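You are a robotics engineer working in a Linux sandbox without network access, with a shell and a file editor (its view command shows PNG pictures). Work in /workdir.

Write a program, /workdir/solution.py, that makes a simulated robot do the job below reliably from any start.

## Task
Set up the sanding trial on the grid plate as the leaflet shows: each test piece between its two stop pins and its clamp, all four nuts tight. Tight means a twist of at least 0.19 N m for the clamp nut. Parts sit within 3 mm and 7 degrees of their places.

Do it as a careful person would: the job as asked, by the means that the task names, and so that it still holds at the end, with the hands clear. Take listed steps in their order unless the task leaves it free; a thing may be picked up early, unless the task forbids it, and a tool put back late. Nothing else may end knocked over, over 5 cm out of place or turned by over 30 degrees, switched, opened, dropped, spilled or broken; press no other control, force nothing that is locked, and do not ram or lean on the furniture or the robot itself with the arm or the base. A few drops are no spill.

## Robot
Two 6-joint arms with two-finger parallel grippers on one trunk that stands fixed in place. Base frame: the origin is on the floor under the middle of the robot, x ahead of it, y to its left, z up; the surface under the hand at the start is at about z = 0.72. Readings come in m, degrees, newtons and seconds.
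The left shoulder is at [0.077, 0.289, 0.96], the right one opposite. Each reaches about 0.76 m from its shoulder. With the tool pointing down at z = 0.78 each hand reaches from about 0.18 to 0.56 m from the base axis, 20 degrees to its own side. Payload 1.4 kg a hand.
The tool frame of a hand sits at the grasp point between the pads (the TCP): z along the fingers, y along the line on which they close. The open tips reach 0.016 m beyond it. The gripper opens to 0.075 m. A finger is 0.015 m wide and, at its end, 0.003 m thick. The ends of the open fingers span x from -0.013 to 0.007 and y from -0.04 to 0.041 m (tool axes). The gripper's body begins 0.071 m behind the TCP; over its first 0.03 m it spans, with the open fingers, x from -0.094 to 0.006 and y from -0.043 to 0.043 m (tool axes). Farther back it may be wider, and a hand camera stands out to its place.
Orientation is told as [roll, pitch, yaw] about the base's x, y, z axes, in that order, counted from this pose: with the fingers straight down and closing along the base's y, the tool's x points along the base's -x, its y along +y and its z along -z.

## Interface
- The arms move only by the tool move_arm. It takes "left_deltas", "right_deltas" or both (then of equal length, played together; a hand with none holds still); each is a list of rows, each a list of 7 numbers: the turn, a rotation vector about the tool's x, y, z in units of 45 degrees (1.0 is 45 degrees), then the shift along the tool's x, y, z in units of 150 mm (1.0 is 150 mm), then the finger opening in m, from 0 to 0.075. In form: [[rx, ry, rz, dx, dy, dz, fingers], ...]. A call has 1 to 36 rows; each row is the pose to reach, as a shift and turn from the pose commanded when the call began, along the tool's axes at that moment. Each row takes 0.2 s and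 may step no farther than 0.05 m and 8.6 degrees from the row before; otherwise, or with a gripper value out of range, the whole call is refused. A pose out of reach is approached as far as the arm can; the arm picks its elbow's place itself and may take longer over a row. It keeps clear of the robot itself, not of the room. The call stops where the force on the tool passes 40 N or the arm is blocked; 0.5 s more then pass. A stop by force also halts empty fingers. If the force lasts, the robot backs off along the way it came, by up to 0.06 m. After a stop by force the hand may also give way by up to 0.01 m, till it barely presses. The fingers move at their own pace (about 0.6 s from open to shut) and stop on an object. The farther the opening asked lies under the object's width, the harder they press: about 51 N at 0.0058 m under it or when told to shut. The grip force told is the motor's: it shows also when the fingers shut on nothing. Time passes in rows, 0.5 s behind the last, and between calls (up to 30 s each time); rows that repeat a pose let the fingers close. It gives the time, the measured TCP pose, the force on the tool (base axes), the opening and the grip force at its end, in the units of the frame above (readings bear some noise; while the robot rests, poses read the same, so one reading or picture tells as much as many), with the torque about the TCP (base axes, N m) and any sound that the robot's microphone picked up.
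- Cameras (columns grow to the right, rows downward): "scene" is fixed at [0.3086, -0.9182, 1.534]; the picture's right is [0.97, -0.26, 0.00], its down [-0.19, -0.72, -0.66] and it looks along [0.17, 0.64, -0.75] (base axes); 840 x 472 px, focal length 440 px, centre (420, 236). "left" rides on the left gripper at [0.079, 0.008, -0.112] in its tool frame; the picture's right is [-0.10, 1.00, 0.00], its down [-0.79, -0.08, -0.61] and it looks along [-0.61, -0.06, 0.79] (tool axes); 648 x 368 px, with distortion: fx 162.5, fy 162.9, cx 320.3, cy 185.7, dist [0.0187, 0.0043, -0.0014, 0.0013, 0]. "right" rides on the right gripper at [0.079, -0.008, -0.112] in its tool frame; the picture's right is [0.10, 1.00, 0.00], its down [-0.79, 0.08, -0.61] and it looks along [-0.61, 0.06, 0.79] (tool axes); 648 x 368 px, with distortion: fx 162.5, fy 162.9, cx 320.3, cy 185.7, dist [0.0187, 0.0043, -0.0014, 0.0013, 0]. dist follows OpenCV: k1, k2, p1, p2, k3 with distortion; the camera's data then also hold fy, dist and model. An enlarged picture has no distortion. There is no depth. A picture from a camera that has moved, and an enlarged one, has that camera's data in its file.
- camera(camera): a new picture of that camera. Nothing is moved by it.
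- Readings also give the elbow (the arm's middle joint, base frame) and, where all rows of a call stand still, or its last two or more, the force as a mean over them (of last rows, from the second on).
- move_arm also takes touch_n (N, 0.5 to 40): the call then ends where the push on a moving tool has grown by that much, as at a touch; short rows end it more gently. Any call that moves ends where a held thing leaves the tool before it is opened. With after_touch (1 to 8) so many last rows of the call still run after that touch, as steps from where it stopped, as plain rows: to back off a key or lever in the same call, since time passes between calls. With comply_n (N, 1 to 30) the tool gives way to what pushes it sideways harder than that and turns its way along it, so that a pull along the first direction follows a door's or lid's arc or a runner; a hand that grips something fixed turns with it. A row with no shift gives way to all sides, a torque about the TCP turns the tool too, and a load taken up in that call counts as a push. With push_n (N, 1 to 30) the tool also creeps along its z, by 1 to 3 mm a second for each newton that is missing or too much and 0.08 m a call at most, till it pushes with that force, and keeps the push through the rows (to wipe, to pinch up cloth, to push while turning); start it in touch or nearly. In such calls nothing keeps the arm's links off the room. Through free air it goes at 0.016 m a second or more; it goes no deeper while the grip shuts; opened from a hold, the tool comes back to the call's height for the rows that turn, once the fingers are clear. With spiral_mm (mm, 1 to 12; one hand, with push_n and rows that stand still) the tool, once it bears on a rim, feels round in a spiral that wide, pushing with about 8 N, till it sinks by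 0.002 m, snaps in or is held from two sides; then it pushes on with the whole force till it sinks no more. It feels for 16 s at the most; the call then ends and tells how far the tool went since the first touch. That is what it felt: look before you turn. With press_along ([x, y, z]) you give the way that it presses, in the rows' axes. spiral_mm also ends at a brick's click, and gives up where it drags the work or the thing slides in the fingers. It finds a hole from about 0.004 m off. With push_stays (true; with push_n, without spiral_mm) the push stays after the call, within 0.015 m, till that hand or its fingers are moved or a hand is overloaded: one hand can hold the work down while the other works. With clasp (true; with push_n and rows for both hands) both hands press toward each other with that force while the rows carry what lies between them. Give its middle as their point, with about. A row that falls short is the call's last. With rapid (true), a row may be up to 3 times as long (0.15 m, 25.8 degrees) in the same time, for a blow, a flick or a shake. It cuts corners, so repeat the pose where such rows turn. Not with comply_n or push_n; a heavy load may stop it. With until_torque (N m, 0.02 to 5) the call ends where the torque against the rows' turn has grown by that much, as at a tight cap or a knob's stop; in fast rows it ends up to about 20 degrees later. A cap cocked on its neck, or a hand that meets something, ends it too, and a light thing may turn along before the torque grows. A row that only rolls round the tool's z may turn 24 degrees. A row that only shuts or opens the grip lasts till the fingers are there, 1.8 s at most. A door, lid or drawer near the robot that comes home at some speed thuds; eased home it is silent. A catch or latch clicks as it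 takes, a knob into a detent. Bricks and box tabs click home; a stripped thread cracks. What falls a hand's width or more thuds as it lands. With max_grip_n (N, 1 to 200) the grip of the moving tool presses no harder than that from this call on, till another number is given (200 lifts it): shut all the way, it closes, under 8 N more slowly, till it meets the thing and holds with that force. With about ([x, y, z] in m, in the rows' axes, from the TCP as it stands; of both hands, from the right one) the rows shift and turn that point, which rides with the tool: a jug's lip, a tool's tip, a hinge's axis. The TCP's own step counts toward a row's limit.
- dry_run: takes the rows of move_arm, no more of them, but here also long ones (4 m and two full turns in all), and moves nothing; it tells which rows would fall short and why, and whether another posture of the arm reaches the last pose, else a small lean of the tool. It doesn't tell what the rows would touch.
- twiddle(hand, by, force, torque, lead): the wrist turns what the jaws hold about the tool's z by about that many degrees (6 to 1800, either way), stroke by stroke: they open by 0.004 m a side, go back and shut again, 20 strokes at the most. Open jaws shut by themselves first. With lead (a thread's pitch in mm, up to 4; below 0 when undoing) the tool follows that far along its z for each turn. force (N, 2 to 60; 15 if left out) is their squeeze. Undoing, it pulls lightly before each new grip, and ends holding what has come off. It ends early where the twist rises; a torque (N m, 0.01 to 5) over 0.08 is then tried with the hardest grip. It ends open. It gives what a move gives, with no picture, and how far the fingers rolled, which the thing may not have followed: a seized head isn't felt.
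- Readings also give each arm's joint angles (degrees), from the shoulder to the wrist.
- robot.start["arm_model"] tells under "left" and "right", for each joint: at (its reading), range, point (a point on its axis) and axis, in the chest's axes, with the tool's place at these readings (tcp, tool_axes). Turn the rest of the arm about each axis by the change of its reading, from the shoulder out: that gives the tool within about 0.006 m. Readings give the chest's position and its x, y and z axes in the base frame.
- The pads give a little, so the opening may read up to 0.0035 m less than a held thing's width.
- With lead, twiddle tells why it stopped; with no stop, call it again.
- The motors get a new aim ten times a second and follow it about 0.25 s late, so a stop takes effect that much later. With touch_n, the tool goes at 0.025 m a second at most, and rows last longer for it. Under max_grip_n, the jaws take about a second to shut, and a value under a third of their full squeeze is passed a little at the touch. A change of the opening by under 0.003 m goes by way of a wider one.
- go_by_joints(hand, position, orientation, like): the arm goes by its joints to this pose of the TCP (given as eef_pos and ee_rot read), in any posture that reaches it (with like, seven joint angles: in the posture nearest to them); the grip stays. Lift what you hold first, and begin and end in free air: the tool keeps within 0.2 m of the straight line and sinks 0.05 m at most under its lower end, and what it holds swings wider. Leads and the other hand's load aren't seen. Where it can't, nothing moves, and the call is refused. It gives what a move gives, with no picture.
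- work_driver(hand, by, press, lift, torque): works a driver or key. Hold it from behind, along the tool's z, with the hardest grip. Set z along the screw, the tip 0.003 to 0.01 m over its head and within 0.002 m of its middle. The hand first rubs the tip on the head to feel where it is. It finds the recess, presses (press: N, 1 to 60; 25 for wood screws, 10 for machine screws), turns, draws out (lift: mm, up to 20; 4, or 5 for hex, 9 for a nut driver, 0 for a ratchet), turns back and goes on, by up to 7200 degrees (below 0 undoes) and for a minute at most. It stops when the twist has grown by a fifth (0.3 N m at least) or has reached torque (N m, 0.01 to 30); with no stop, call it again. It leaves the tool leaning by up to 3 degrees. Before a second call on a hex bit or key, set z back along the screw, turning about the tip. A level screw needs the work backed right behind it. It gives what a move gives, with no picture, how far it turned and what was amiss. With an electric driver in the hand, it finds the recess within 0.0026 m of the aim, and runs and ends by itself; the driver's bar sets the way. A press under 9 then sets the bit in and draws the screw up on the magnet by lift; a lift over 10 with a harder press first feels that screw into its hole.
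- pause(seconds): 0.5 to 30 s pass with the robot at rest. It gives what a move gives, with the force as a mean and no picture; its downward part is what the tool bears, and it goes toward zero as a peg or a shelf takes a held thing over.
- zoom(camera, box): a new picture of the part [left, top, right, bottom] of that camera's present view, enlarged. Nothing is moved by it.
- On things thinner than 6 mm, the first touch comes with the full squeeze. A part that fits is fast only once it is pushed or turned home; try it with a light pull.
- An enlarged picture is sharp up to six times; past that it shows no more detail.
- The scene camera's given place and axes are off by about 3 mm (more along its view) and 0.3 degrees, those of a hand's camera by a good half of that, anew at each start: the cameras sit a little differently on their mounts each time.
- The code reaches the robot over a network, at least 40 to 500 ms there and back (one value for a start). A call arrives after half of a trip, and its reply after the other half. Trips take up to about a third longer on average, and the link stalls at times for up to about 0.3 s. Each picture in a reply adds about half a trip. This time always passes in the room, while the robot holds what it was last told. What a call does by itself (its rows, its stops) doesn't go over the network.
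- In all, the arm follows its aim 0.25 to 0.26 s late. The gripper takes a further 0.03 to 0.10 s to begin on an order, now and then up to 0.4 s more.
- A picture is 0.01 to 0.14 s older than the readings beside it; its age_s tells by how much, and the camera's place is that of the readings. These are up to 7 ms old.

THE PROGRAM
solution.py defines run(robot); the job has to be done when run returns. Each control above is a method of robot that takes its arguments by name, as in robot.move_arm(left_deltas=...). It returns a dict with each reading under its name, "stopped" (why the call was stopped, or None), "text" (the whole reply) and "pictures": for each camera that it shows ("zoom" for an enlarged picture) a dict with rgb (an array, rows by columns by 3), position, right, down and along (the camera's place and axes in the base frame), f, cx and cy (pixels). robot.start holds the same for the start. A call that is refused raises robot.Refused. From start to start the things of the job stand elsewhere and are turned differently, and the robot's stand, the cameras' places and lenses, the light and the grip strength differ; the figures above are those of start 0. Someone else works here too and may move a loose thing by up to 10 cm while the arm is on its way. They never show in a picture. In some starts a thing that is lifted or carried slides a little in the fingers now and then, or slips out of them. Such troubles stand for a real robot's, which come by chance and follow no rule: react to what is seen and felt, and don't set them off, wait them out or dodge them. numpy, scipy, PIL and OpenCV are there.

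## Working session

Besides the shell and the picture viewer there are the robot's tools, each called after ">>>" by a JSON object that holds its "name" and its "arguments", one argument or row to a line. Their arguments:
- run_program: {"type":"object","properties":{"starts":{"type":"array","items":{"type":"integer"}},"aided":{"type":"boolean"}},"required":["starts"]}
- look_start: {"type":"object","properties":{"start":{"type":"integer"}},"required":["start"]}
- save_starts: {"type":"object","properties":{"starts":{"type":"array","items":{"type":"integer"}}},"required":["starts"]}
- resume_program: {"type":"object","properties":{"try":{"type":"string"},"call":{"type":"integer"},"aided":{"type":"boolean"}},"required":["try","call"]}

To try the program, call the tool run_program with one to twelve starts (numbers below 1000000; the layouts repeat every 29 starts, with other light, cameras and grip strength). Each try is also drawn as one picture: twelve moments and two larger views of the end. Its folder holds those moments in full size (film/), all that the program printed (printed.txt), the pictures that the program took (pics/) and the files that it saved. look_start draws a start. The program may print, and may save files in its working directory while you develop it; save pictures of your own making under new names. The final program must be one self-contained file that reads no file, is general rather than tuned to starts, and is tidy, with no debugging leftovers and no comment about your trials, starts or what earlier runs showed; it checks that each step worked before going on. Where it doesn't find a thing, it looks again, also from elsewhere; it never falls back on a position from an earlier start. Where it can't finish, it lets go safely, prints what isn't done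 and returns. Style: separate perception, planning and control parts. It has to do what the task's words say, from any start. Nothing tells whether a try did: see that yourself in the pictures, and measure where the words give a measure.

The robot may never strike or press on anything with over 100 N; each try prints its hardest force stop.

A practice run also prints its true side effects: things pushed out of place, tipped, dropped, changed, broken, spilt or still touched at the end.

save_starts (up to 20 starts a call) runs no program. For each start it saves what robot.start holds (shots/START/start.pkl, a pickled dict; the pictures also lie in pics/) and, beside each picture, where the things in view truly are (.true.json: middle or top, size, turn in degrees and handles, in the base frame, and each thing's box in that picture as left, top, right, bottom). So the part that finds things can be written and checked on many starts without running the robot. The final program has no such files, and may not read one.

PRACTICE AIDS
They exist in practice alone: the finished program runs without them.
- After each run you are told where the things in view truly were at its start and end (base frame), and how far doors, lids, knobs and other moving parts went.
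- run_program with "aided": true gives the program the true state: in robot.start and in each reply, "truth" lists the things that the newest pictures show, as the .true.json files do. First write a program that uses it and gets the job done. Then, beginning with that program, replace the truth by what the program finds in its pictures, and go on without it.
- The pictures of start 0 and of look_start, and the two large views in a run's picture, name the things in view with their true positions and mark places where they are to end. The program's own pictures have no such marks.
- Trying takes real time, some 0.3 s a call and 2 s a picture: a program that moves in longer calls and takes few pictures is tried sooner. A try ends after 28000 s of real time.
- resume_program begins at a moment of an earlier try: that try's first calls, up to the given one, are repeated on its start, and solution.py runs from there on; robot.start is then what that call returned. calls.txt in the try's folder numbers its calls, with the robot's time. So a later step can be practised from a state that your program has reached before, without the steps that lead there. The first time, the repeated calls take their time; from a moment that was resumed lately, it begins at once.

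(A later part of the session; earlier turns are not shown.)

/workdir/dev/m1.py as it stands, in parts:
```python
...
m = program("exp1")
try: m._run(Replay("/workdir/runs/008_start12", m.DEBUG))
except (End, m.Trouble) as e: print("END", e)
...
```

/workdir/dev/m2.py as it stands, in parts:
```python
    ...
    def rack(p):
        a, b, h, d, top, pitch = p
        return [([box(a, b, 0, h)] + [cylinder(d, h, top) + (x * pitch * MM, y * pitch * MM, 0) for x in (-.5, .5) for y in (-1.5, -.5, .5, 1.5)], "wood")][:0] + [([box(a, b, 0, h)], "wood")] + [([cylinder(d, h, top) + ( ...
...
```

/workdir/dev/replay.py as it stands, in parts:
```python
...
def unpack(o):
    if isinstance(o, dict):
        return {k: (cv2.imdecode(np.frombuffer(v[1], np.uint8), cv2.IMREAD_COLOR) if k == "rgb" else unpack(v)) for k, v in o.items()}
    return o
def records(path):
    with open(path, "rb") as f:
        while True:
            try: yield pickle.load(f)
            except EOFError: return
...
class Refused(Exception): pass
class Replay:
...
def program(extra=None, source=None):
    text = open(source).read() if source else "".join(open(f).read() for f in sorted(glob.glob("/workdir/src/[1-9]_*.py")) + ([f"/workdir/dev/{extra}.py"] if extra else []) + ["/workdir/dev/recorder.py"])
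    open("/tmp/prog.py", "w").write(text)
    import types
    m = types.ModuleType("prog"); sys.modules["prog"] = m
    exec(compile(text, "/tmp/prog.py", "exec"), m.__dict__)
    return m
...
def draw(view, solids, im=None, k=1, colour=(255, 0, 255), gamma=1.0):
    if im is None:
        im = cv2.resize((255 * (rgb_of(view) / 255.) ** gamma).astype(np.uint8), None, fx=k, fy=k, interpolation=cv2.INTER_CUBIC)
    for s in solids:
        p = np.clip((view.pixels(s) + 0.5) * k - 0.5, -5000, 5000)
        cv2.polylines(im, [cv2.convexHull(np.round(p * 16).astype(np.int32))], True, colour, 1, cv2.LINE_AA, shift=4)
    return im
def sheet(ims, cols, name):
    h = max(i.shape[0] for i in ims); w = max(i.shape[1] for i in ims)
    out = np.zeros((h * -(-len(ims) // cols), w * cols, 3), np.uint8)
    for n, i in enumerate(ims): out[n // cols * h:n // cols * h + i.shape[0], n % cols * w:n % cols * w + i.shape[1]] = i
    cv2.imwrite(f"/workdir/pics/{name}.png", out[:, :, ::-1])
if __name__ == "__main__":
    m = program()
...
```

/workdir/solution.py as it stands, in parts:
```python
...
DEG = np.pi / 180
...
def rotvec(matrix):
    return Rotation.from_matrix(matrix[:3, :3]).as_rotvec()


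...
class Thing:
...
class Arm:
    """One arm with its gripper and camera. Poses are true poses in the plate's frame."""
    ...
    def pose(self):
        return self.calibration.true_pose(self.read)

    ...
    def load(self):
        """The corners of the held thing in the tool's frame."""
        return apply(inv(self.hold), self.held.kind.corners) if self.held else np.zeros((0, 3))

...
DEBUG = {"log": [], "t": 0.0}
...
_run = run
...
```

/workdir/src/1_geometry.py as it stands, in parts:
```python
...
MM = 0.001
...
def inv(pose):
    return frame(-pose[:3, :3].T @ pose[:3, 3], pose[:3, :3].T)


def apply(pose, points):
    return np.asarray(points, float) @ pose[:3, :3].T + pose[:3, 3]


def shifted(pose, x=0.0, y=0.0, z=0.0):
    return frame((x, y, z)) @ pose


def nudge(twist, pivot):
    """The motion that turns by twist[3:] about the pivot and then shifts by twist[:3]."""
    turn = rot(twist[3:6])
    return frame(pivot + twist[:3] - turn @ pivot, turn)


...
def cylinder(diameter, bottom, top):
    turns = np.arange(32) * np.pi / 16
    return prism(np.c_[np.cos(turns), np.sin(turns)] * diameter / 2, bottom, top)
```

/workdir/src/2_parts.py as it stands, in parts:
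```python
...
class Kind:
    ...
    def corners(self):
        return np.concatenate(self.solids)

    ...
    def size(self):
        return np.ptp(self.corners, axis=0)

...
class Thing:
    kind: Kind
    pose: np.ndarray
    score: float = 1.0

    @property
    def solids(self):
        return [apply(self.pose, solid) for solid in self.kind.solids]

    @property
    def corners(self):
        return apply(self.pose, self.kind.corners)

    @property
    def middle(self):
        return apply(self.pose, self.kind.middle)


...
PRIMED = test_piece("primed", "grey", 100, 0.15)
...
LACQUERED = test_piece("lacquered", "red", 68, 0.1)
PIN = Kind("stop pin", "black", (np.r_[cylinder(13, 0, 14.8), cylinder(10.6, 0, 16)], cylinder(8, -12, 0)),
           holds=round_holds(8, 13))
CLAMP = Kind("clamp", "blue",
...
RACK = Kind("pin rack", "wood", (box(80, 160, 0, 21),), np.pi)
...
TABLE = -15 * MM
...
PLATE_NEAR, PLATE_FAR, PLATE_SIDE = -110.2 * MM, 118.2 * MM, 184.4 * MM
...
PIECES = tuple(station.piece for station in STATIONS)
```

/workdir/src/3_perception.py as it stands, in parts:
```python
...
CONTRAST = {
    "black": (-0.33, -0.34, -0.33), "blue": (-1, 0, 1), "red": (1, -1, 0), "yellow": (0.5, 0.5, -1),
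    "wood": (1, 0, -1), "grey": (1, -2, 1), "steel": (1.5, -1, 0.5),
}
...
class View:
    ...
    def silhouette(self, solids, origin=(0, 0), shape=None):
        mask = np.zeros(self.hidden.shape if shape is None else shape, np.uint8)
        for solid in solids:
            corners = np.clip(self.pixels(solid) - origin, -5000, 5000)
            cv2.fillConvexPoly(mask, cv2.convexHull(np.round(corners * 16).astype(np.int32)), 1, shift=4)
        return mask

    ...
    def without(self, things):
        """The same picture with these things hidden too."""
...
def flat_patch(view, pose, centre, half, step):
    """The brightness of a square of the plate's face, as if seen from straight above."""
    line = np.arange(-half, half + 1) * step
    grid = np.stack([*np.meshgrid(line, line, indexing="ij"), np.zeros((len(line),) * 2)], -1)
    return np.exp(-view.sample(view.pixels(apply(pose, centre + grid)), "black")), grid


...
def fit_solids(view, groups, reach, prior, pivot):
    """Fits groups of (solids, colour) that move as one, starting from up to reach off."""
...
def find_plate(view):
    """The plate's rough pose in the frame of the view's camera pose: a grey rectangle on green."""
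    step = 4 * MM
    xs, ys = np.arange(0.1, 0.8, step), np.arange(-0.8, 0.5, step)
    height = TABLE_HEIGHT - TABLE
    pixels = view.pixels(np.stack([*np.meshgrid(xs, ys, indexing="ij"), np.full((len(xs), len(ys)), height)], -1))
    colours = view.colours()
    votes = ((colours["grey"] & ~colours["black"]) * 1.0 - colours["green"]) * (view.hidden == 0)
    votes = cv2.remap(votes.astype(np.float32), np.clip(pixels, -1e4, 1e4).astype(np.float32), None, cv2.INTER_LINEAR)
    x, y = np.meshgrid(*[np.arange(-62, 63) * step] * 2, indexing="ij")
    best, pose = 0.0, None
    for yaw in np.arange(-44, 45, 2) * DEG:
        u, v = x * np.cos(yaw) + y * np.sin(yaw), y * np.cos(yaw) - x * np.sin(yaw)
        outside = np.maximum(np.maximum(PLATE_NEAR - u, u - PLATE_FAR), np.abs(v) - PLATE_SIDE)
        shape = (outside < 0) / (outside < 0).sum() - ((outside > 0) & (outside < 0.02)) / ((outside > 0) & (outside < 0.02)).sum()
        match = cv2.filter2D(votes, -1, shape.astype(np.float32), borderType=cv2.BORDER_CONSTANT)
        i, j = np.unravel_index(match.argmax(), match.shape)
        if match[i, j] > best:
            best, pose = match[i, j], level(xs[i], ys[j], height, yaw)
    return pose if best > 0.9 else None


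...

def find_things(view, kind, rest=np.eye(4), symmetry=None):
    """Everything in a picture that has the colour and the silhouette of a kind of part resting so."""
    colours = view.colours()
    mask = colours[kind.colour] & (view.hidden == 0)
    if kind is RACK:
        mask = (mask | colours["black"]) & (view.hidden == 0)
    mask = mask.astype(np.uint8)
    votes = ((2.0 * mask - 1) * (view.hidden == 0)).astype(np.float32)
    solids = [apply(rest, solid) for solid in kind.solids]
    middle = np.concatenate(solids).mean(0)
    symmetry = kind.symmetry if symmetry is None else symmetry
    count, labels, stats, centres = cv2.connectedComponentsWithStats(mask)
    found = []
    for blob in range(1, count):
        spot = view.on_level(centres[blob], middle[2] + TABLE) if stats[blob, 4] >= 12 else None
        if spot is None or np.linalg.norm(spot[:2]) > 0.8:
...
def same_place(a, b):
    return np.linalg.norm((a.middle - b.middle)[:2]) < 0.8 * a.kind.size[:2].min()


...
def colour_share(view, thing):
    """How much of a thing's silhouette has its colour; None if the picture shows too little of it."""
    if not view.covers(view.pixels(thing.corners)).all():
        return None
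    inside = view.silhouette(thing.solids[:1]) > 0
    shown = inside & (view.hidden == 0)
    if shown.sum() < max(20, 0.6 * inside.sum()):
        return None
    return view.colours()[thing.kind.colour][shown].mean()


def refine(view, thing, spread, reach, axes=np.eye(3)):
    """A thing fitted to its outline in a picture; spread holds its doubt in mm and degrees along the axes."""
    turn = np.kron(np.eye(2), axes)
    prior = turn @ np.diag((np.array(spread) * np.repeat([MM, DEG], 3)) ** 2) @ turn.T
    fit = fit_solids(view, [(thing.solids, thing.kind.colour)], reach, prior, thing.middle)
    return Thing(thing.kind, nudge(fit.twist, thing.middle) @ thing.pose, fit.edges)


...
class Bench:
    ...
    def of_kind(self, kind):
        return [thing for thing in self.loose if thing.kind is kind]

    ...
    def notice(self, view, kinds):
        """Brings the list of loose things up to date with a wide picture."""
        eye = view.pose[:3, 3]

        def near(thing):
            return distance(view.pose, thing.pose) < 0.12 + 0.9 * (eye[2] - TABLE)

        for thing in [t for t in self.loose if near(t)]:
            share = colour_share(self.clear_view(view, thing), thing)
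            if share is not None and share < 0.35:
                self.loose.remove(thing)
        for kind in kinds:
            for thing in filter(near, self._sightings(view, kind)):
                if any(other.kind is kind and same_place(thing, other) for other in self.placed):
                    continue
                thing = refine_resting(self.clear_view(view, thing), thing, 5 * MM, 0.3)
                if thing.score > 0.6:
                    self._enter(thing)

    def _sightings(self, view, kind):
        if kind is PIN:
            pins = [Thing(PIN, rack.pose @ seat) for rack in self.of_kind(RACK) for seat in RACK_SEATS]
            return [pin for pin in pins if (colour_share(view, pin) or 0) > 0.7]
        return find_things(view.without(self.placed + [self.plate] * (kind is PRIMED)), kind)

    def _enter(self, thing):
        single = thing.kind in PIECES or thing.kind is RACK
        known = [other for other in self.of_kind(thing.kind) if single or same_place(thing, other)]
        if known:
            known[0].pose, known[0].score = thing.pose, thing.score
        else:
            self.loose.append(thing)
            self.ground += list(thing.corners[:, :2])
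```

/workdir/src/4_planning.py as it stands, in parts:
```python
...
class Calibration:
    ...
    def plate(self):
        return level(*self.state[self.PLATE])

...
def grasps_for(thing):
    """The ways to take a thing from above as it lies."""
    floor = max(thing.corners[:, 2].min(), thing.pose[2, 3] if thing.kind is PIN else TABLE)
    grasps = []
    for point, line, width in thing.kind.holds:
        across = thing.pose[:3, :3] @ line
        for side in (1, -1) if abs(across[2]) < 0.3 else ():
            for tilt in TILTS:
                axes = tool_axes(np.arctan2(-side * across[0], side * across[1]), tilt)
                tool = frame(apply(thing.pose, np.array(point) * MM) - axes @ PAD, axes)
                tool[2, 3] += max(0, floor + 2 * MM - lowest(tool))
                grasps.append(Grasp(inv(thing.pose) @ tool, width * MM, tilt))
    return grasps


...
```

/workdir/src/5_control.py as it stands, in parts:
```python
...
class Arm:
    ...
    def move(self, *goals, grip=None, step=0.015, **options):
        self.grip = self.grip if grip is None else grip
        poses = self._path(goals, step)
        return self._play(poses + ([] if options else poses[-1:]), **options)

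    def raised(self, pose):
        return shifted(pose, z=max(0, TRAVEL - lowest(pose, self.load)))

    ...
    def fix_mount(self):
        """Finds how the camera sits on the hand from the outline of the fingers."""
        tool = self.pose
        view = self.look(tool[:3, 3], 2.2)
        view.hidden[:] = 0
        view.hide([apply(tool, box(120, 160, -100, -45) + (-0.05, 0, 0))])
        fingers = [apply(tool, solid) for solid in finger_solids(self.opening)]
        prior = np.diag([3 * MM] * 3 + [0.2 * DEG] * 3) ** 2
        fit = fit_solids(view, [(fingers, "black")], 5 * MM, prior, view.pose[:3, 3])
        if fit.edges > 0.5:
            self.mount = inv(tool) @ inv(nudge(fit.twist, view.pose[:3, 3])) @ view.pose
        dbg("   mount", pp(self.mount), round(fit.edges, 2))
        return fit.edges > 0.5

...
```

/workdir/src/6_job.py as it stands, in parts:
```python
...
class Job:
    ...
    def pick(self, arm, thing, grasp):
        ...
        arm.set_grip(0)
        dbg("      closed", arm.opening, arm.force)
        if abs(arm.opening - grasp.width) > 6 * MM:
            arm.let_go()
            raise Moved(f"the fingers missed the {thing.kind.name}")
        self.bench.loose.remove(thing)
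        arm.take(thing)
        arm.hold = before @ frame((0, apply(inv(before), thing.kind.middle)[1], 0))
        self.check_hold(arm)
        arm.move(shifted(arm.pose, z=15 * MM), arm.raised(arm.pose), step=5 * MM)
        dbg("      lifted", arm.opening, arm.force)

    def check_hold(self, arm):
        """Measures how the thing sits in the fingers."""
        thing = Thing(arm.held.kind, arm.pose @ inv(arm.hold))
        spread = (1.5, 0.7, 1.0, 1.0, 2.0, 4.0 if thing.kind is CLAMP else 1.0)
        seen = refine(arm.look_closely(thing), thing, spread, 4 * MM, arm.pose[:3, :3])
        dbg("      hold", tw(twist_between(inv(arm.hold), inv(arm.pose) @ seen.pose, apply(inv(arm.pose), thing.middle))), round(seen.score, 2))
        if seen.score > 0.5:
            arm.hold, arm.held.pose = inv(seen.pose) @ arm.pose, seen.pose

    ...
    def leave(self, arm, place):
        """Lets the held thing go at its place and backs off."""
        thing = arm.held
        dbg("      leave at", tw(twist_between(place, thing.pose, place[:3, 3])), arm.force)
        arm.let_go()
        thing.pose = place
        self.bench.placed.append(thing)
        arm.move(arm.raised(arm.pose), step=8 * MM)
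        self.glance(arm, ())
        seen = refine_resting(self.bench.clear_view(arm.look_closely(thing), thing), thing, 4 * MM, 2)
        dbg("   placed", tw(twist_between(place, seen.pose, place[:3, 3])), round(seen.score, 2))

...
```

>>> {"name": "run_program", "arguments": {
  "starts": [12]
}}

```text
start 12: the program crashed; ended at 86 s after 56 calls; force stops 0; side effects: tf pin3 is still touched; picture: runs/010_start12/film.png
truly, at the start (base frame, m): beech test piece middle [0.269, 0.15, 0.734], turned -106.0 degrees; stop pin middle [0.571, -0.215, 0.743], turned -108.0 degrees; stop pin middle [0.559, -0.253, 0.743], turned -108.0 degrees; side clamp middle [0.221, -0.32, 0.725], turned -104.0 degrees; primed test piece middle [0.253, 0.237, 0.734], turned -84.0 degrees; stop pin middle [0.546, -0.291, 0.743], turned -108.0 degrees; stop pin middle [0.534, -0.329, 0.743], turned -108.0 degrees; side clamp middle [0.266, -0.452, 0.725], turned -86.0 degrees; brass test piece middle [0.57, 0.036, 0.734], turned -52.0 degrees; stop pin middle [0.609, -0.227, 0.743], turned -108.0 degrees; stop pin middle [0.597, -0.265, 0.743], turned -108.0 degrees; side clamp middle [0.304, -0.324, 0.725], turned -84.0 degrees; lacquered test piece middle [0.449, 0.142, 0.734], turned -69.0 degrees; stop pin middle [0.584, -0.303, 0.743], turned -108.0 degrees; stop pin middle [0.572, -0.341, 0.743], turned -108.0 degrees; side clamp middle [0.452, -0.347, 0.725], turned -2.0 degrees
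truly, at the end (base frame, m): beech test piece middle [0.269, 0.15, 0.734], turned -106.0 degrees; stop pin middle [0.571, -0.215, 0.743], turned -108.0 degrees; stop pin middle [0.559, -0.253, 0.743], turned -108.0 degrees; side clamp middle [0.221, -0.32, 0.725], turned -104.0 degrees; primed test piece middle [0.253, 0.237, 0.734], turned -84.0 degrees; stop pin middle [0.546, -0.291, 0.743], turned -108.0 degrees; stop pin middle [0.469, 0.057, 0.786], turned -61.0 degrees; side clamp middle [0.266, -0.452, 0.725], turned -86.0 degrees; brass test piece middle [0.57, 0.036, 0.734], turned -52.0 degrees; stop pin middle [0.609, -0.227, 0.743], turned -108.0 degrees; stop pin middle [0.597, -0.265, 0.743], turned -108.0 degrees; side clamp middle [0.304, -0.324, 0.725], turned -84.0 degrees; lacquered test piece middle [0.449, 0.142, 0.734], turned -69.0 degrees; stop pin middle [0.584, -0.303, 0.743], turned -108.0 degrees; stop pin middle [0.572, -0.341, 0.743], turned -108.0 degrees; side clamp middle [0.452, -0.347, 0.725], turned -2.0 degrees
nows stop pin [ 588.87 -307.96  748.3    -0.      0.1   161.8 ] 0.69
#40 66s    knows stop pin [ 601.03 -270.26  748.26   -0.      0.1   161.8 ] 0.68
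#40 66s    knows stop pin [ 613.52 -232.2   748.23   -0.      0.1   161.8 ] 0.75
#40 66s    knows stop pin [ 537.94 -333.81  748.32   -0.      0.1   161.8 ] 0.72
#40 66s    knows stop pin [ 550.67 -295.58  748.29   -0.      0.1   161.8 ] 0.72
#40 66s    knows stop pin [ 563.15 -257.45  748.26   -0.      0.1   161.8 ] 0.67
#40 66s    knows stop pin [ 575.67 -219.74  748.22   -0.      0.1   161.8 ] 0.71
#40 66s set_pin 
#40 66s       leg right final cost 0.4 tilt 20 yaws -3 45 width 0.013000000000000001
      #41 dry_run {} -> None ['every row is in reach']
#43 70s       plate [ 1.73 -1.3   2.77 -0.11 -0.52 -0.08] sd [0.29 0.42 0.64] 1.0 4
#44 70s       spot [-2.17  0.02  2.06 -0.01  0.03  0.  ] 0.61 z 8.3
#46 72s       spot [-1.38  1.04  1.24 -0.01  0.04 -0.  ] 0.63 z 9.5
#47 74s       grasp miss [-2.03  0.42 -3.33 -0.06  0.   -0.04] [-0.8 -0.2  1.3]
#48 75s       grasp miss [-0.57  0.54 -0.3  -0.06 -0.    0.  ] [-0.5  0.   0.3]
#49 75s       spot [-0.95 -0.56  0.6   0.07  0.03 -0.  ] 0.55 z 10.1
#50 77s       closed 0.0112 [-0.8 -0.2  0.4]
#51 77s       hold [-0.53 -0.18  0.65 -0.05 -0.47 -0.  ] 0.36
#52 80s       lifted 0.0112 [ 0.4 -0.2 -1.6]
#55 85s       plate [-1.27  2.45  7.27  0.72 -0.42 -0.13] sd [0.21 0.18 0.33] 0.89 10
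#56 85s       hold [ 0.34 -0.29 -1.86 -0.24 -8.79 -0.19] 0.82
Traceback (most recent call last):
  File "solution.py", line 1458, in run
    _run(Recorder(robot))
    ~~~~^^^^^^^^^^^^^^^^^
  File "solution.py", line 1424, in run
    Job(robot).do()
    ~~~~~~~~~~~~~^^
  File "solution.py", line 1416, in do
    step(where)
    ~~~~^^^^^^^
  File "solution.py", line 1368, in set_pin
    self.line_up(arm, shifted(place, z=15 * MM))
    ~~~~~~~~~~~~^^^^^^^^^^^^^^^^^^^^^^^^^^^^^^^^
  File "solution.py", line 1343, in line_up
    arm.move(place @ arm.hold, step=6 * MM)
    ~~~~~~~~^^^^^^^^^^^^^^^^^^^^^^^^^^^^^^^
  File "solution.py", line 1069, in move
    poses = self._path(goals, step)
  File "solution.py", line 1060, in _path
    raise Trouble(f"the {self.side} hand cannot reach {np.round(goal[:3, 3], 3)}")
<run_path>.Trouble: the right hand cannot reach [0.096 0.161 0.032]
```

```bash
cd /workdir; cat > dev/show.py <<'EOF'
"""show.py RUN call call ... : replays a try with its own source and draws the fits made on these pictures."""
import sys; sys.path.insert(0,'/workdir/dev')
from replay import *
import io, contextlib
def collect(folder, want, current=False):
    m = program() if current else program(source=folder + "/solution.py")
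    got = {}
    look, refine = m.Arm.look, m.refine
    def look2(self, *a, **k):
        v = look(self, *a, **k); v.n = m.DEBUG["n"]
        if want(v.n): got[v.n] = {"view": v, "fits": [], "tool": self.pose, "opening": self.opening, "arm": self}
        return v
    def refine2(view, thing, *a, **k):
        r = refine(view, thing, *a, **k)
        if getattr(view, "n", None) in got: got[view.n]["fits"].append((view, m.Thing(thing.kind, thing.pose.copy()), m.Thing(r.kind, r.pose.copy(), r.score)))
        return r
    m.Arm.look, m.refine = look2, refine2
    return m, got
if __name__ == "__main__":
    folder = glob.glob("/workdir/runs/" + sys.argv[1] + "*")[0]; calls = [int(a) for a in sys.argv[2:] if a.isdigit()]
    m, got = collect(folder, lambda n: n in calls)
    with contextlib.redirect_stdout(io.StringIO()):
        try: m._run(Replay(folder, m.DEBUG, stop=max(calls)))
        except (End, m.Trouble) as e: pass
    ims = []
    for n in calls:
        if n not in got: print("no picture at", n); continue
        g = got[n]; v = g["view"]; im = draw(v, [], gamma=.65)
        if "raw" not in sys.argv:
            hid = g["fits"][-1][0].hidden if len(g["fits"]) == 1 else v.hidden
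            cv2.drawContours(im, cv2.findContours(hid, cv2.RETR_LIST, cv2.CHAIN_APPROX_NONE)[0], -1, (0, 200, 255), 1)
            for vv, a, b in g["fits"]:
                draw(vv, a.solids, im, colour=(255, 255, 0)); draw(vv, b.solids, im, colour=(255, 0, 255) if b.score > .55 else (255, 0, 0))
        cv2.putText(im, str(n) + (" %.2f" % g["fits"][0][2].score if len(g["fits"]) == 1 else ""), (5, 20), 0, 0.7, (255, 255, 0), 2); ims.append(im)
    sheet(ims, 2 if len(ims) > 1 else 1, "show")
EOF
head -c 5000 runs/010_start12/printed.txt; python3 dev/show.py 010 43 44 46 49 51 54 55 56
```

```text
#3 4s    mount [  77.66    7.72 -117.41  -27.7   -30.7    91.9 ] 0.65
#4 4s    plate at [ 360. -104.  735.    0.    0.    0.]
#6 7s       plate [ 3.46  1.33 -0.17 -0.31  1.01 -0.31] sd [0.48 0.3  0.41] 0.84 27
#8 11s       plate [-1.39  1.29 -1.61 -0.52  0.28 -0.15] sd [0.21 0.13 0.23] 0.97 41
#10 14s       plate [-3.26 -0.68  2.56 -0.55  0.31  0.14] sd [0.17 0.11 0.14] 0.88 35
#12 18s       plate [ 0.37  0.58  0.3   0.2  -0.44 -0.19] sd [0.2  0.16 0.3 ] 0.6 18
#14 21s       plate [-0.71  1.02  0.87  0.27  0.18 -0.07] sd [0.32 0.3  0.78] 0.9 2
#16 25s       plate [ 0.09  0.97 -1.77  0.21  0.21  0.21] sd [0.38 0.3  0.43] 0.83 41
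#18 27s       plate [ 0.16  1.89 -1.68  0.44  0.49 -0.12] sd [0.61 0.27 0.61] 0.8 44
#20 30s       plate [ 0.54  1.   -1.13  0.29  0.06  0.13] sd [0.34 0.24 0.43] 0.58 38
#20 30s    knows clamp [ 215.64 -319.52  731.84    0.      0.    -13.  ] 0.94
#20 30s    knows lacquered test piece [445.71 141.2  740.84  -0.     0.    21.6 ] 0.89
#20 30s    knows nut [421.05 501.48 734.64  -0.    -0.    -0.1 ] 0.7
#20 30s    knows beech test piece [266.05 150.13 740.81  -0.    -0.   164.3 ] 0.79
#20 30s    knows primed test piece [286.24 517.72 740.82  -0.    -0.     0.4 ] 0.62
#20 30s    knows brass test piece [565.66  37.35 740.84   0.    -0.    39.3 ] 0.84
#23 38s    mount [  76.     -7.43 -114.64  -29.9   -27.2    81.2 ] 0.72
#24 38s    plate at [ 364. -100.  735.    0.    0.   -4.]
#26 42s       plate [ 7.29  0.26 -0.31  0.4   2.64 -0.47] sd [0.39 0.21 0.39] 0.93 37
#28 45s       plate [-3.03 -0.98 -0.69 -0.77 -0.34  0.19] sd [0.33 0.2  0.35] 0.78 20
#30 48s       plate [-0.5  -0.62  1.29  0.01 -0.01 -0.04] sd [0.16 0.1  0.14] 0.89 43
#32 52s       plate [ 0.11 -0.97 -0.79  0.14  0.04 -0.11] sd [0.16 0.12 0.19] 0.96 36
#34 55s       plate [-0.46 -0.26  0.63 -0.2   0.12  0.14] sd [0.19 0.21 0.51] 0.88 6
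#36 59s       plate [-0.36 -0.47 -0.84 -0.07  0.24 -0.19] sd [0.41 0.24 0.38] 0.83 45
#38 63s       plate [-2.69 -1.35 -0.34 -0.91  0.34  0.03] sd [0.69 0.48 0.53] 0.92 27
#40 66s       plate [-0.15 -2.   -0.23 -0.33 -0.09 -0.08] sd [0.77 0.49 1.21] 0.86 6
#40 66s    knows clamp [ 222.74 -321.29  730.31   -0.      0.    -14.3 ] 0.71
#40 66s    knows lacquered test piece [455.51 137.52 739.29  -0.     0.    21.3 ] 0.89
#40 66s    knows nut [432.43 497.9  733.1   -0.    -0.    -0.3 ] 0.7
#40 66s    knows beech test piece [266.   151.04 739.35   0.    -0.   163.3 ] 0.84
#40 66s    knows primed test piece [297.69 514.73 739.28  -0.    -0.     0.1 ] 0.62
#40 66s    knows brass test piece [575.    33.14 739.3    0.    -0.    39.1 ] 0.84
#40 66s    knows pin rack [ 576.46 -282.44  735.79   -0.      0.1   161.8 ] 0.88
#40 66s    knows clamp [ 306.36 -327.08  730.3     0.      0.      5.6 ] 0.7
#40 66s    knows clamp [ 455.3 -352.1  730.3   -0.     0.    87.7] 0.82
#40 66s    knows clamp [ 268.08 -454.62  730.3    -0.     -0.      3.5 ] 0.94
#40 66s    knows nut [ 391.7  -386.4   733.12   -0.      0.     -0.3 ] 0.91
#40 66s    knows nut [ 411.23 -433.44  733.12   -0.     -0.     -0.3 ] 1.0
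#40 66s    knows nut [556.11  34.71 733.12   0.     0.    -0.3 ] 0.69
#40 66s    knows nut [ 523.24 -547.36  733.12    0.      0.     -0.3 ] 1.0
#40 66s    knows stop pin [ 575.96 -346.45  748.33   -0.      0.1   161.8 ] 0.65
#40 66s    knows stop pin [ 588.87 -307.96  748.3    -0.      0.1   161.8 ] 0.69
#40 66s    knows stop pin [ 601.03 -270.26  748.26   -0.      0.1   161.8 ] 0.68
#40 66s    knows stop pin [ 613.52 -232.2   748.23   -0.      0.1   161.8 ] 0.75
#40 66s    knows stop pin [ 537.94 -333.81  748.32   -0.      0.1   161.8 ] 0.72
#40 66s    knows stop pin [ 550.67 -295.58  748.29   -0.      0.1   161.8 ] 0.72
#40 66s    knows stop pin [ 563.15 -257.45  748.26   -0.      0.1   161.8 ] 0.67
#40 66s    knows stop pin [ 575.67 -219.74  748.22   -0.      0.1   161.8 ] 0.71
#40 66s set_pin 
#40 66s       leg right final cost 0.4 tilt 20 yaws -3 45 width 0.013000000000000001
      #41 dry_run {} -> None ['every row is in reach']
#43 70s       plate [ 1.73 -1.3   2.77 -0.11 -0.52 -0.08] sd [0.29 0.42 0.64] 1.0 4
#44 70s       spot [-2.17  0.02  2.06 -0.01  0.03  0.  ] 0.61 z 8.3
#46 72s       spot [-1.38  1.04  1.24 -0.01  0.04 -0.  ] 0.63 z 9.5
#47 74s       grasp miss [-2.03  0.42 -3.33 -0.06  0.   -0.04] [-0.8 -0.2  1.3]
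#48 75s       grasp miss [-0.57  0.54 -0.3  -0.06 -0.    0.  ] [-0.5  0.   0.3]
#49 75s       spot [-0.95 -0.56  0.6   0.07  0.03 -0.  ] 0.55 z 10.1
#50 77s       closed 0.0112 [-0.8 -0.2  0.4]
#51 77s       hold [-0.53 -0.18  0.65 -0.05 -0.47 -0.  ] 0.36
#52 80s       lifted 0.0112 [ 0.4 -0.2 -1.6]
#55 85s       plate [-1.27  2.45  7.27  0.72 -0.42 -0.13] sd [0.21 0.18 0.33] 0.89 10
#56 85s       hold [ 0.34 -0.29 -1.86 -0.24 -8.79 -0.19] 0.82
Traceback (most recent call last):
```

View /workdir/pics/show.png

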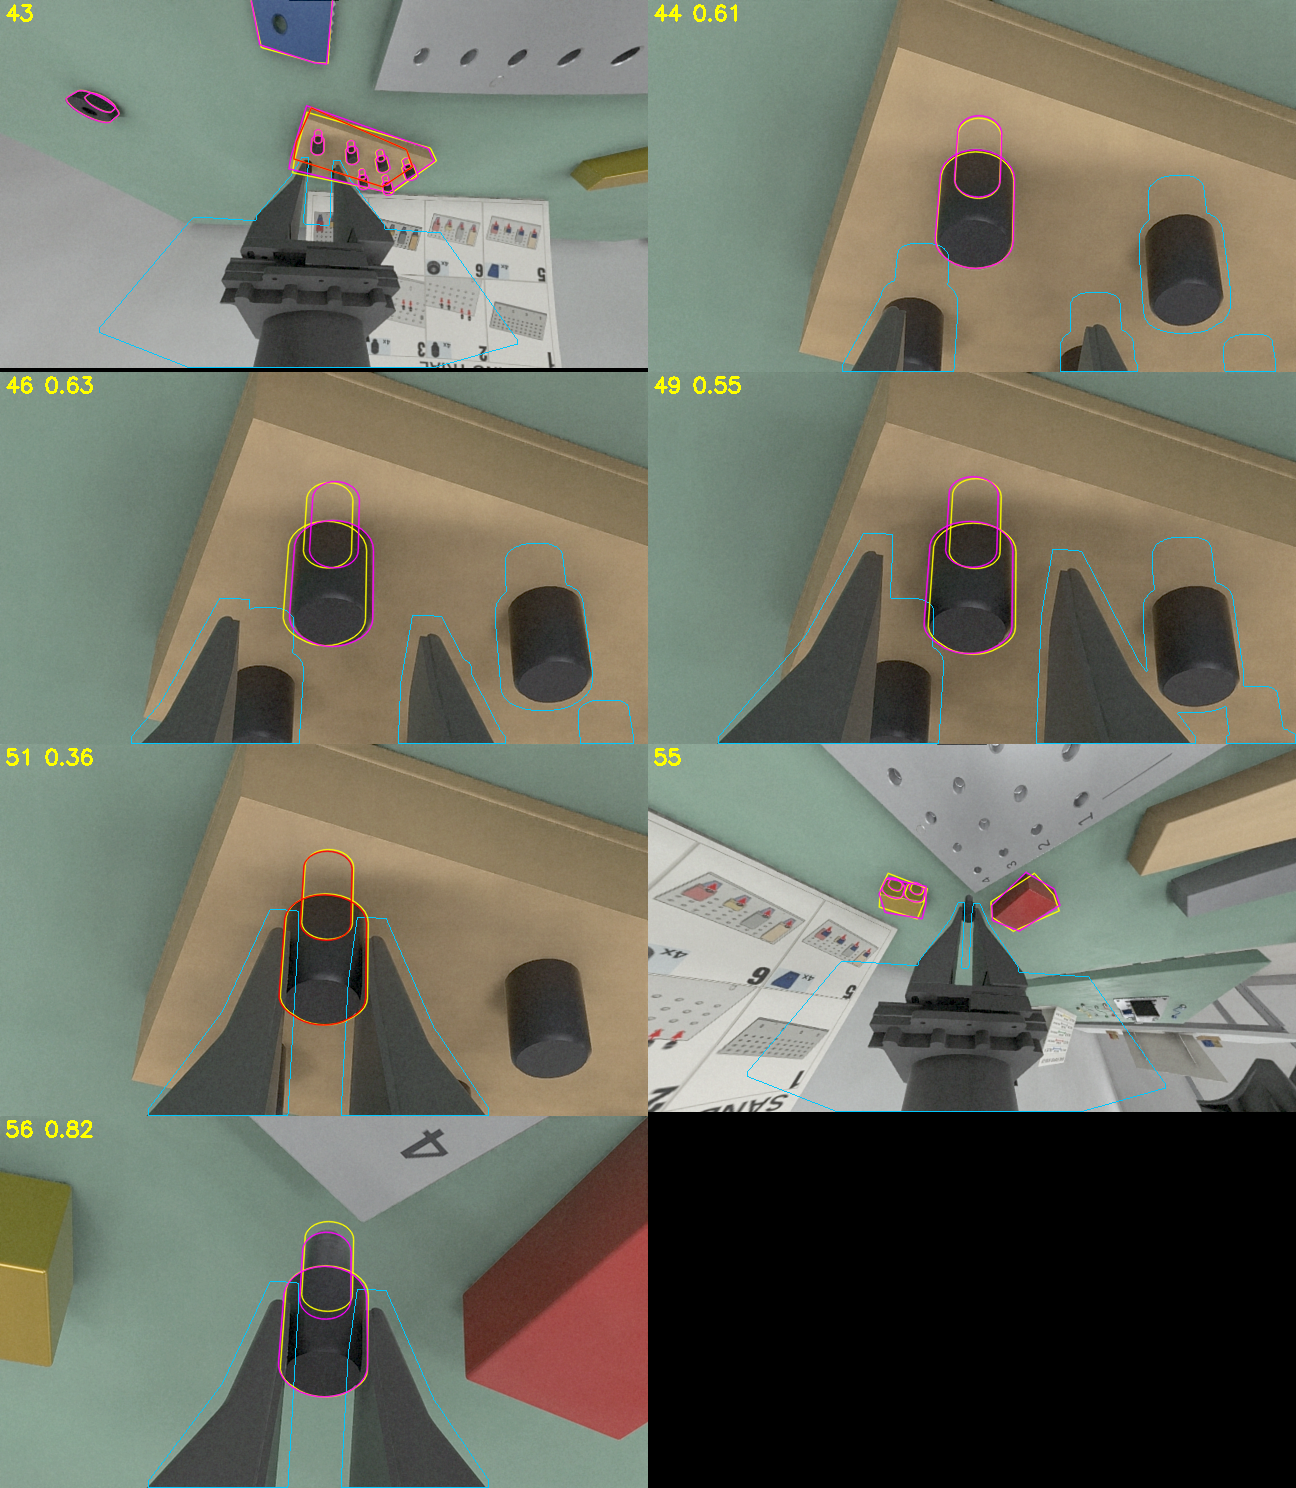

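```bash
cd /workdir; python3 dev/show.py 010 16 18 20 36 38 40; cp pics/show.png pics/show1.png; python3 - <<'EOF'
import sys; sys.path.insert(0,'/workdir/dev')
from replay import *
R=[r for r in records('runs/010_start12/calls.pkl')]
ims=[]
for n,(x,y) in ((46,(330,190)),(51,(326,215)),(56,(326,200))):
    im=unpack(R[n][2])['pictures']['zoom']['rgb'][y-100:y+100,x-70:x+70]
    ims.append(cv2.resize((255*(im/255.)**.5).astype(np.uint8),None,fx=3.2,fy=3.2,interpolation=cv2.INTER_CUBIC))
sheet(ims,3,'show')
EOF
```

```text
(no output)
```

View /workdir/pics/show.png

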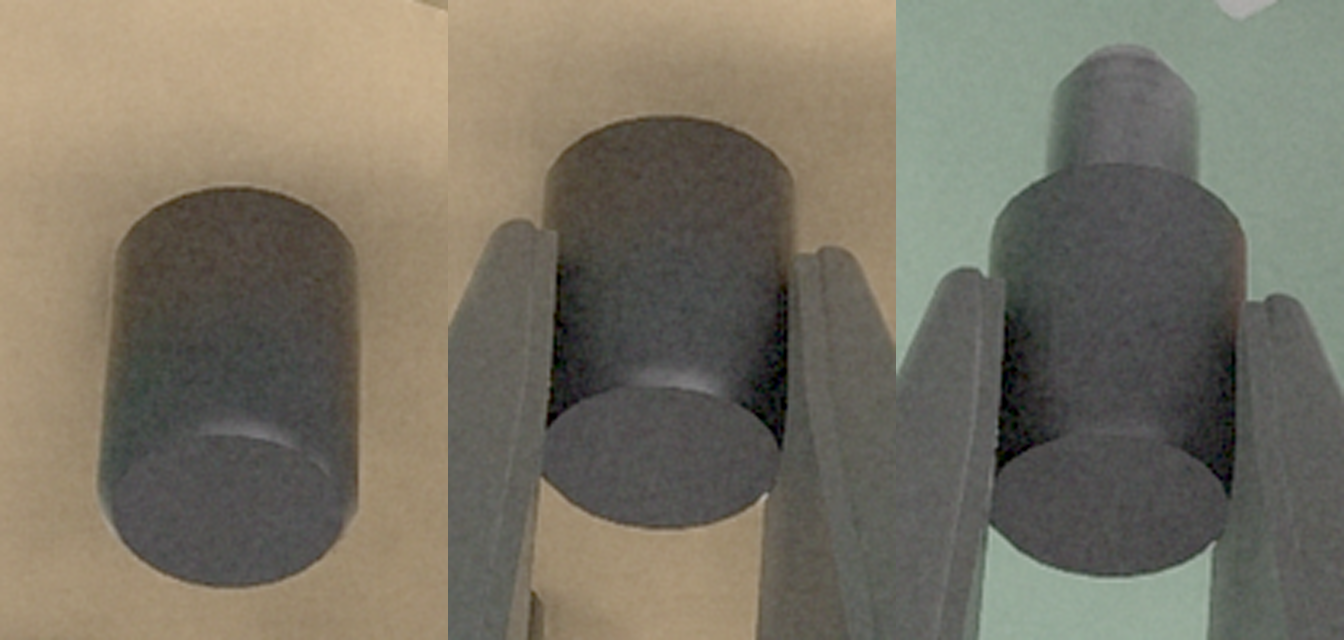

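View /workdir/pics/show1.png

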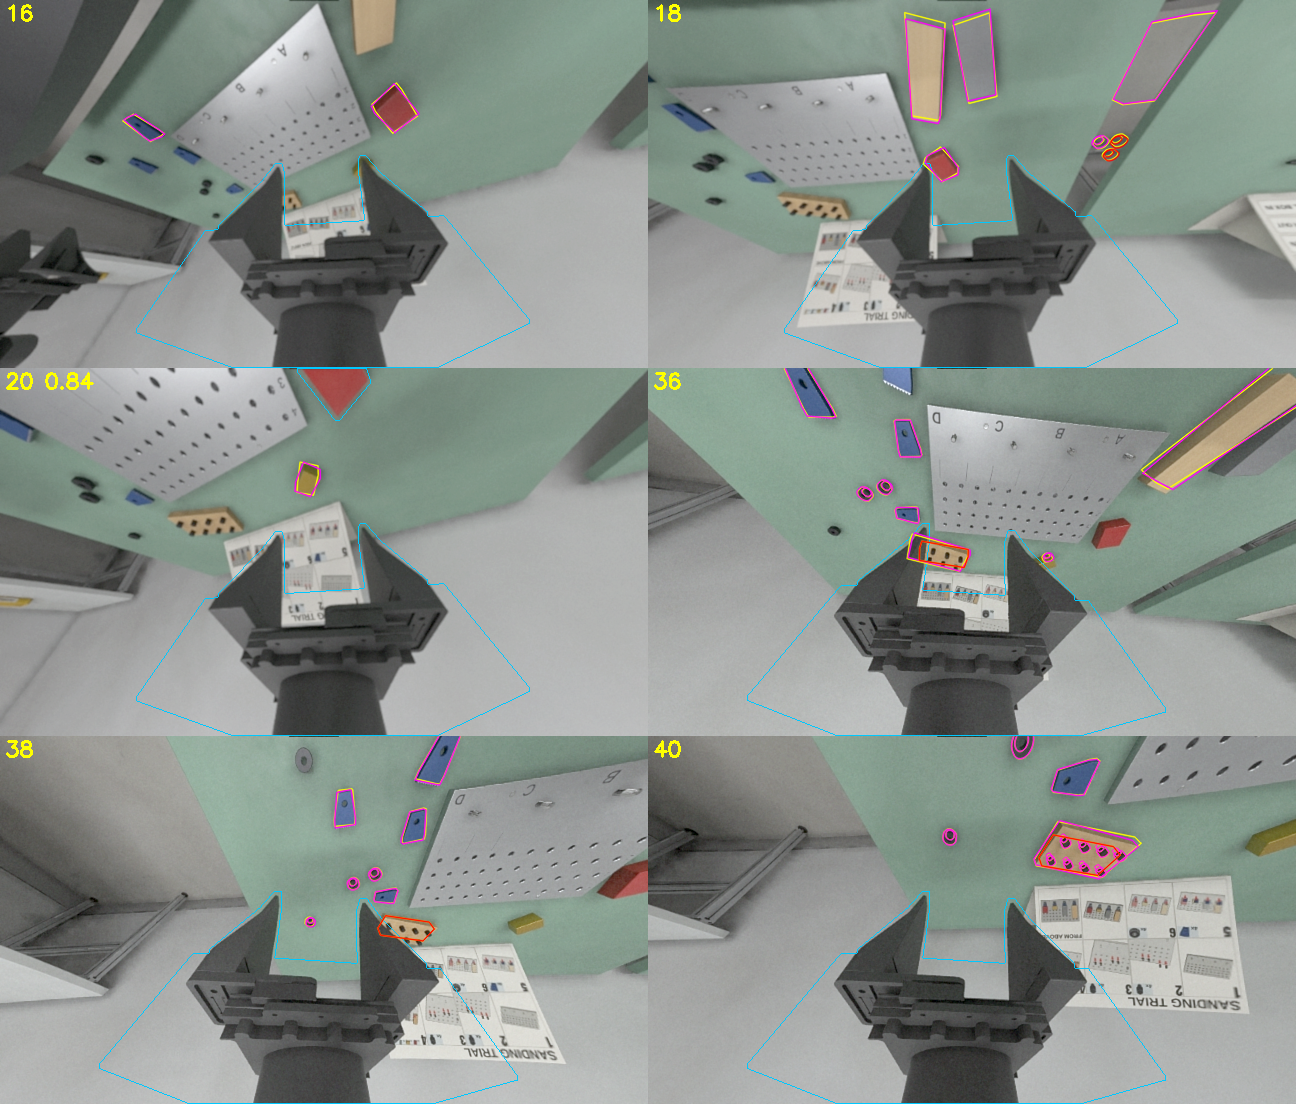

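```bash
cd /workdir; python3 - <<'EOF'
p='/workdir/src/2_parts.py'; s=open(p).read()
s=s.replace('''    score: float = 1.0

    @property
    def solids(self):
        return [apply(self.pose, solid) for solid in self.kind.solids]
''','''    score: float = 1.0         # how well it matched when it was last seen
    seated: bool = False       # whether its stem is out of sight in a hole

    @property
    def solids(self):
        return [apply(self.pose, solid) for solid in self.kind.solids[:1 if self.seated else None]]
''').replace("return apply(self.pose, self.kind.corners)","return np.concatenate(self.solids)")
s=s.replace('''(np.r_[cylinder(13, 0, 14.8), cylinder(10.6, 0, 16)], cylinder(8, -12, 0)),
           holds''','''(np.r_[cylinder(12.9, 0, 15.2), cylinder(11.4, 0, 16)],
                                 np.r_[cylinder(7.9, -10, 0), cylinder(4.5, -12, 0)]), holds''')
open(p,'w').write(s)

p='/workdir/src/3_perception.py'; s=open(p).read()
s=s.replace('''    "black": (-0.33, -0.34, -0.33), "blue": (-1, 0, 1), "red": (1, -1, 0), "yellow": (0.5, 0.5, -1),
    "wood": (1, 0, -1), "grey": (1, -2, 1), "steel": (1.5, -1, 0.5),''','''    "shade": (-0.33, -0.34, -0.33), "black": (0.2, -1.3, 0.1), "blue": (-1, 0, 1), "red": (1, -1, 0),
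    "yellow": (0.5, 0.5, -1), "wood": (1, 0, -1), "grey": (1, -2, 1), "steel": (1.5, -1, 0.5),''')
s=s.replace('''centre + grid)), "black"))''','''centre + grid)), "shade"))''')
s=s.replace('''    mask = colours[kind.colour] & (view.hidden == 0)
    if kind is RACK:
        mask = (mask | colours["black"]) & (view.hidden == 0)
    mask = mask.astype(np.uint8)
''','''    mask = (colour_mask(view, kind) & (view.hidden == 0)).astype(np.uint8)
''').replace('''    colours = view.colours()
    mask = (colour_mask''','''    mask = (colour_mask''')
s=s.replace('''def find_things(view''','''def colour_mask(view, kind):
    """The pixels that may belong to a kind of part. Glare makes black look grey, which counts off the plate."""
    colours = view.colours()
    if kind is RACK:
        return colours["wood"] | colours["black"]
    if kind.colour not in ("black", "grey"):
        return colours[kind.colour]
    x, y = np.meshgrid(np.linspace(PLATE_NEAR, PLATE_FAR, 9), np.linspace(-PLATE_SIDE, PLATE_SIDE, 13))
    points = np.array([(*spot, z) for spot in zip(x.ravel(), y.ravel()) for z in (TABLE, 0)])
    points = points[apply(inv(view.pose), points)[:, 2] > 0.02]
    on_plate = cv2.dilate(view.silhouette([points] if len(points) else []), np.ones((5, 5), np.uint8)) > 0
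    return (colours["black"] & (kind.colour == "black")) | (colours["grey"] & ~on_plate)


def find_things(view''')
s=s.replace("return view.colours()[thing.kind.colour][shown].mean()","return colour_mask(view, thing.kind)[shown].mean()")
s=s.replace('''    fit = fit_solids(view, [(thing.solids, thing.kind.colour)], reach, prior, thing.middle)
    return Thing(thing.kind, nudge(fit.twist, thing.middle) @ thing.pose, fit.edges)
''','''    outlines = [thing.solids] + [thing.solids[:1]] * (thing.kind is PIN and not thing.seated)
    fit = fit_solids(view, [(solids, thing.kind.colour) for solids in outlines], reach, prior, thing.middle)
    return Thing(thing.kind, nudge(fit.twist, thing.middle) @ thing.pose, fit.edges, thing.seated)
''')
s=s.replace('''                if thing.score > 0.6:''','''                if thing.score > 0.72:''')
s=s.replace("Thing(PIN, rack.pose @ seat) for","Thing(PIN, rack.pose @ seat, seated=True) for")
s=s.replace("return find_things(view.without(self.placed + [self.plate] * (kind is PRIMED)), kind)","return find_things(view.without(self.placed), kind)")
s=s.replace('''        single = thing.kind in PIECES or thing.kind is RACK
        known = [other for other in self.of_kind(thing.kind) if single or same_place(thing, other)]
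        if known:
            known[0].pose, known[0].score = thing.pose, thing.score
        else:
''','''        rivals = [other for other in self.loose if {thing.kind, other.kind} != {PIN, RACK}
                  and (same_place(thing, other) or same_place(other, thing))]
        known = [other for other in rivals if other.kind is thing.kind]
        if known:
            known[0].pose, known[0].score, known[0].seated = thing.pose, thing.score, thing.seated
        elif all(other.score < thing.score for other in rivals):
            self.loose = [other for other in self.loose if other not in rivals]
''')
s=s.replace("return np.linalg.norm((a.middle - b.middle)[:2]) < 0.8 * a.kind.size[:2].min()","return np.linalg.norm((a.middle - b.middle)[:2]) < 0.65 * a.kind.size[:2].min()")
open(p,'w').write(s)

p='/workdir/src/4_planning.py'; s=open(p).read()
s=s.replace("floor = max(thing.corners[:, 2].min(), thing.pose[2, 3] if thing.kind is PIN else TABLE)","floor = thing.corners[:, 2].min()")
open(p,'w').write(s)
p='/workdir/src/5_control.py'; s=open(p).read()
s=s.replace('[(fingers, "black")]','[(fingers, "shade")]')
open(p,'w').write(s)
p='/workdir/src/6_job.py'; s=open(p).read()
s=s.replace('''        self.check_hold(arm)
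        arm.move(shifted(arm.pose, z=15 * MM), arm.raised(arm.pose), step=5 * MM)
''','''        self.check_hold(arm)
        thing.seated = False
        arm.move(shifted(arm.pose, z=15 * MM), arm.raised(arm.pose), step=5 * MM)
        self.check_hold(arm)
''').replace("thing = Thing(arm.held.kind, arm.pose @ inv(arm.hold))","thing = Thing(arm.held.kind, arm.pose @ inv(arm.hold), seated=arm.held.seated)")
s=s.replace("        thing.pose = place\n        self.bench.placed","        thing.pose, thing.seated = place, thing.kind is PIN\n        self.bench.placed")
s=s.replace("spread = (1.5, 0.7, 1.0, 1.0, 2.0,","spread = (1.0, 0.7, 0.7, 1.0, 0.7,")
open(p,'w').write(s)
EOF
./build.sh; python3 dev/replay.py runs/010_start12 | grep -v plate | tail -42
```

```text
#3 4s    mount [  77.66    7.72 -117.41  -27.7   -30.7    91.9 ] 0.65
#20 30s    knows clamp [ 215.64 -319.52  731.84    0.      0.    -13.  ] 0.94
#20 30s    knows lacquered test piece [445.71 141.2  740.84  -0.     0.    21.6 ] 0.89
#20 30s    knows beech test piece [266.05 150.13 740.81  -0.    -0.   164.3 ] 0.79
#20 30s    knows primed test piece [249.74 237.08 740.8    0.     0.     6.1 ] 0.92
#20 30s    knows brass test piece [565.66  37.35 740.84   0.    -0.    39.3 ] 0.84
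#23 38s    mount [  76.     -7.43 -114.64  -29.9   -27.2    81.2 ] 0.72
END call 41: recorded dry_run, now move_arm
```

```bash
cd /workdir; cat > dev/recorder.py <<'EOF'


# ---- development harness (not part of the final program)
import pickle as _pickle, sys as _sys, traceback as _tb, time as _time
DEBUG = {"log": [], "t": 0.0, "out": _sys.stdout}
RESUME = None
def _pack(o):
    if isinstance(o, dict):
        return {k: (("png", cv2.imencode(".png", v)[1].tobytes()) if k == "rgb" else _pack(v)) for k, v in o.items()}
    return o
def _unpack(o):
    if isinstance(o, dict):
        return {k: (cv2.imdecode(np.frombuffer(v[1], np.uint8), cv2.IMREAD_COLOR) if k == "rgb" else _unpack(v)) for k, v in o.items()}
    return o
class Recorder:
    def __init__(self, robot):
        self._robot, self.start, self.Refused = robot, robot.start, robot.Refused
        self._old = None
        if RESUME:
            self._old = open(RESUME[0] + "/calls.pkl", "rb"); self.start = _unpack(_pickle.load(self._old))
        self._f = open("calls.pkl", "wb"); _pickle.dump(_pack(dict(self.start)), self._f); self.n = 0
    def __getattr__(self, name):
        def call(**kw):
            self.n += 1; DEBUG["n"] = self.n
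            try:
                if self._old and self.n <= RESUME[1]:
                    was, kw, r = _pickle.load(self._old)
                    if was != name: raise SystemExit(f"resume: call {self.n} was {was}, now {name}")
                    if isinstance(r, str): raise self.Refused(r)
                    r = _unpack(r)
                else:
                    r = getattr(self._robot, name)(**kw)
            except self.Refused as e:
                _pickle.dump((name, kw, str(e)), self._f); self._f.flush(); dbg("REFUSED", name, e); raise
            DEBUG["t"] = r.get("time_s", DEBUG["t"]); DEBUG["last"] = r
            _pickle.dump((name, kw, _pack(dict(r))), self._f); self._f.flush()
            extra = [l for l in r["text"].split("\n") if name not in ("zoom", "camera") and not any(l.startswith(p) for p in ("left_", "right_", "chest", "time_s", "left joints allow", "right joints allow", "every row is in"))]
            if extra or r["stopped"]: dbg("        >>", name, {k: v for k, v in kw.items() if 'deltas' not in k and k != "press_along"}, "->", r['stopped'], extra)
            return r
        return call
def dbg(*a):
    with np.printoptions(precision=2, suppress=True, linewidth=200):
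        print(f"#{DEBUG.get('n', 0)} {DEBUG['t']:.0f}s", *a, file=DEBUG["out"], flush=True)
def tw(t): return np.asarray(t)[:6] * [1e3, 1e3, 1e3, 1 / DEG, 1 / DEG, 1 / DEG]
def pp(T): return np.r_[T[:3, 3] * 1e3, np.round(rotvec(T) / DEG, 1)]
_run = run
def run(robot):
    DEBUG["out"] = open("dbg.txt", "w")
    try: _run(Recorder(robot))
    except Exception as e:
        dbg(_tb.format_exc()); print("CRASH", repr(e))
EOF
cat > build.sh <<'EOF'
#!/bin/bash
# build.sh [experiment] -> development build; build.sh resume RUN CALL; build.sh final -> the clean program
cd /workdir
if [ "$1" = final ]; then cat src/[1-9]_*.py | grep -v '^ *dbg(' | grep -v ': dbg(' > solution.py
elif [ "$1" = resume ]; then cat src/[1-9]_*.py dev/recorder.py | sed "s|^RESUME = None|RESUME = ('$(ls -d /workdir/runs/$2*)', $3)|" > solution.py
elif [ -n "$1" ]; then cat src/[1-9]_*.py dev/$1.py dev/recorder.py > solution.py
else cat src/[1-9]_*.py dev/recorder.py > solution.py; fi
python3 -m py_compile solution.py && rm -rf __pycache__
EOF
sed -i 's/^def collect(folder, want, current=False):/def collect(folder, want, current="current" in sys.argv):/; s/^    got = {}$/    got = {}; m.DEBUG["out"] = open("\/tmp\/show.txt", "w")/' dev/show.py; ./build.sh; head -5 runs/010_start12/calls.txt; tail -3 runs/010_start12/calls.txt
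```

```text
1 2.1 s move_arm
2 4.1 s move_arm
3 4.3 s zoom
4 4.7 s camera
5 7.4 s move_arm
54 84.8 s move_arm
55 85.1 s camera
56 85.9 s zoom
```

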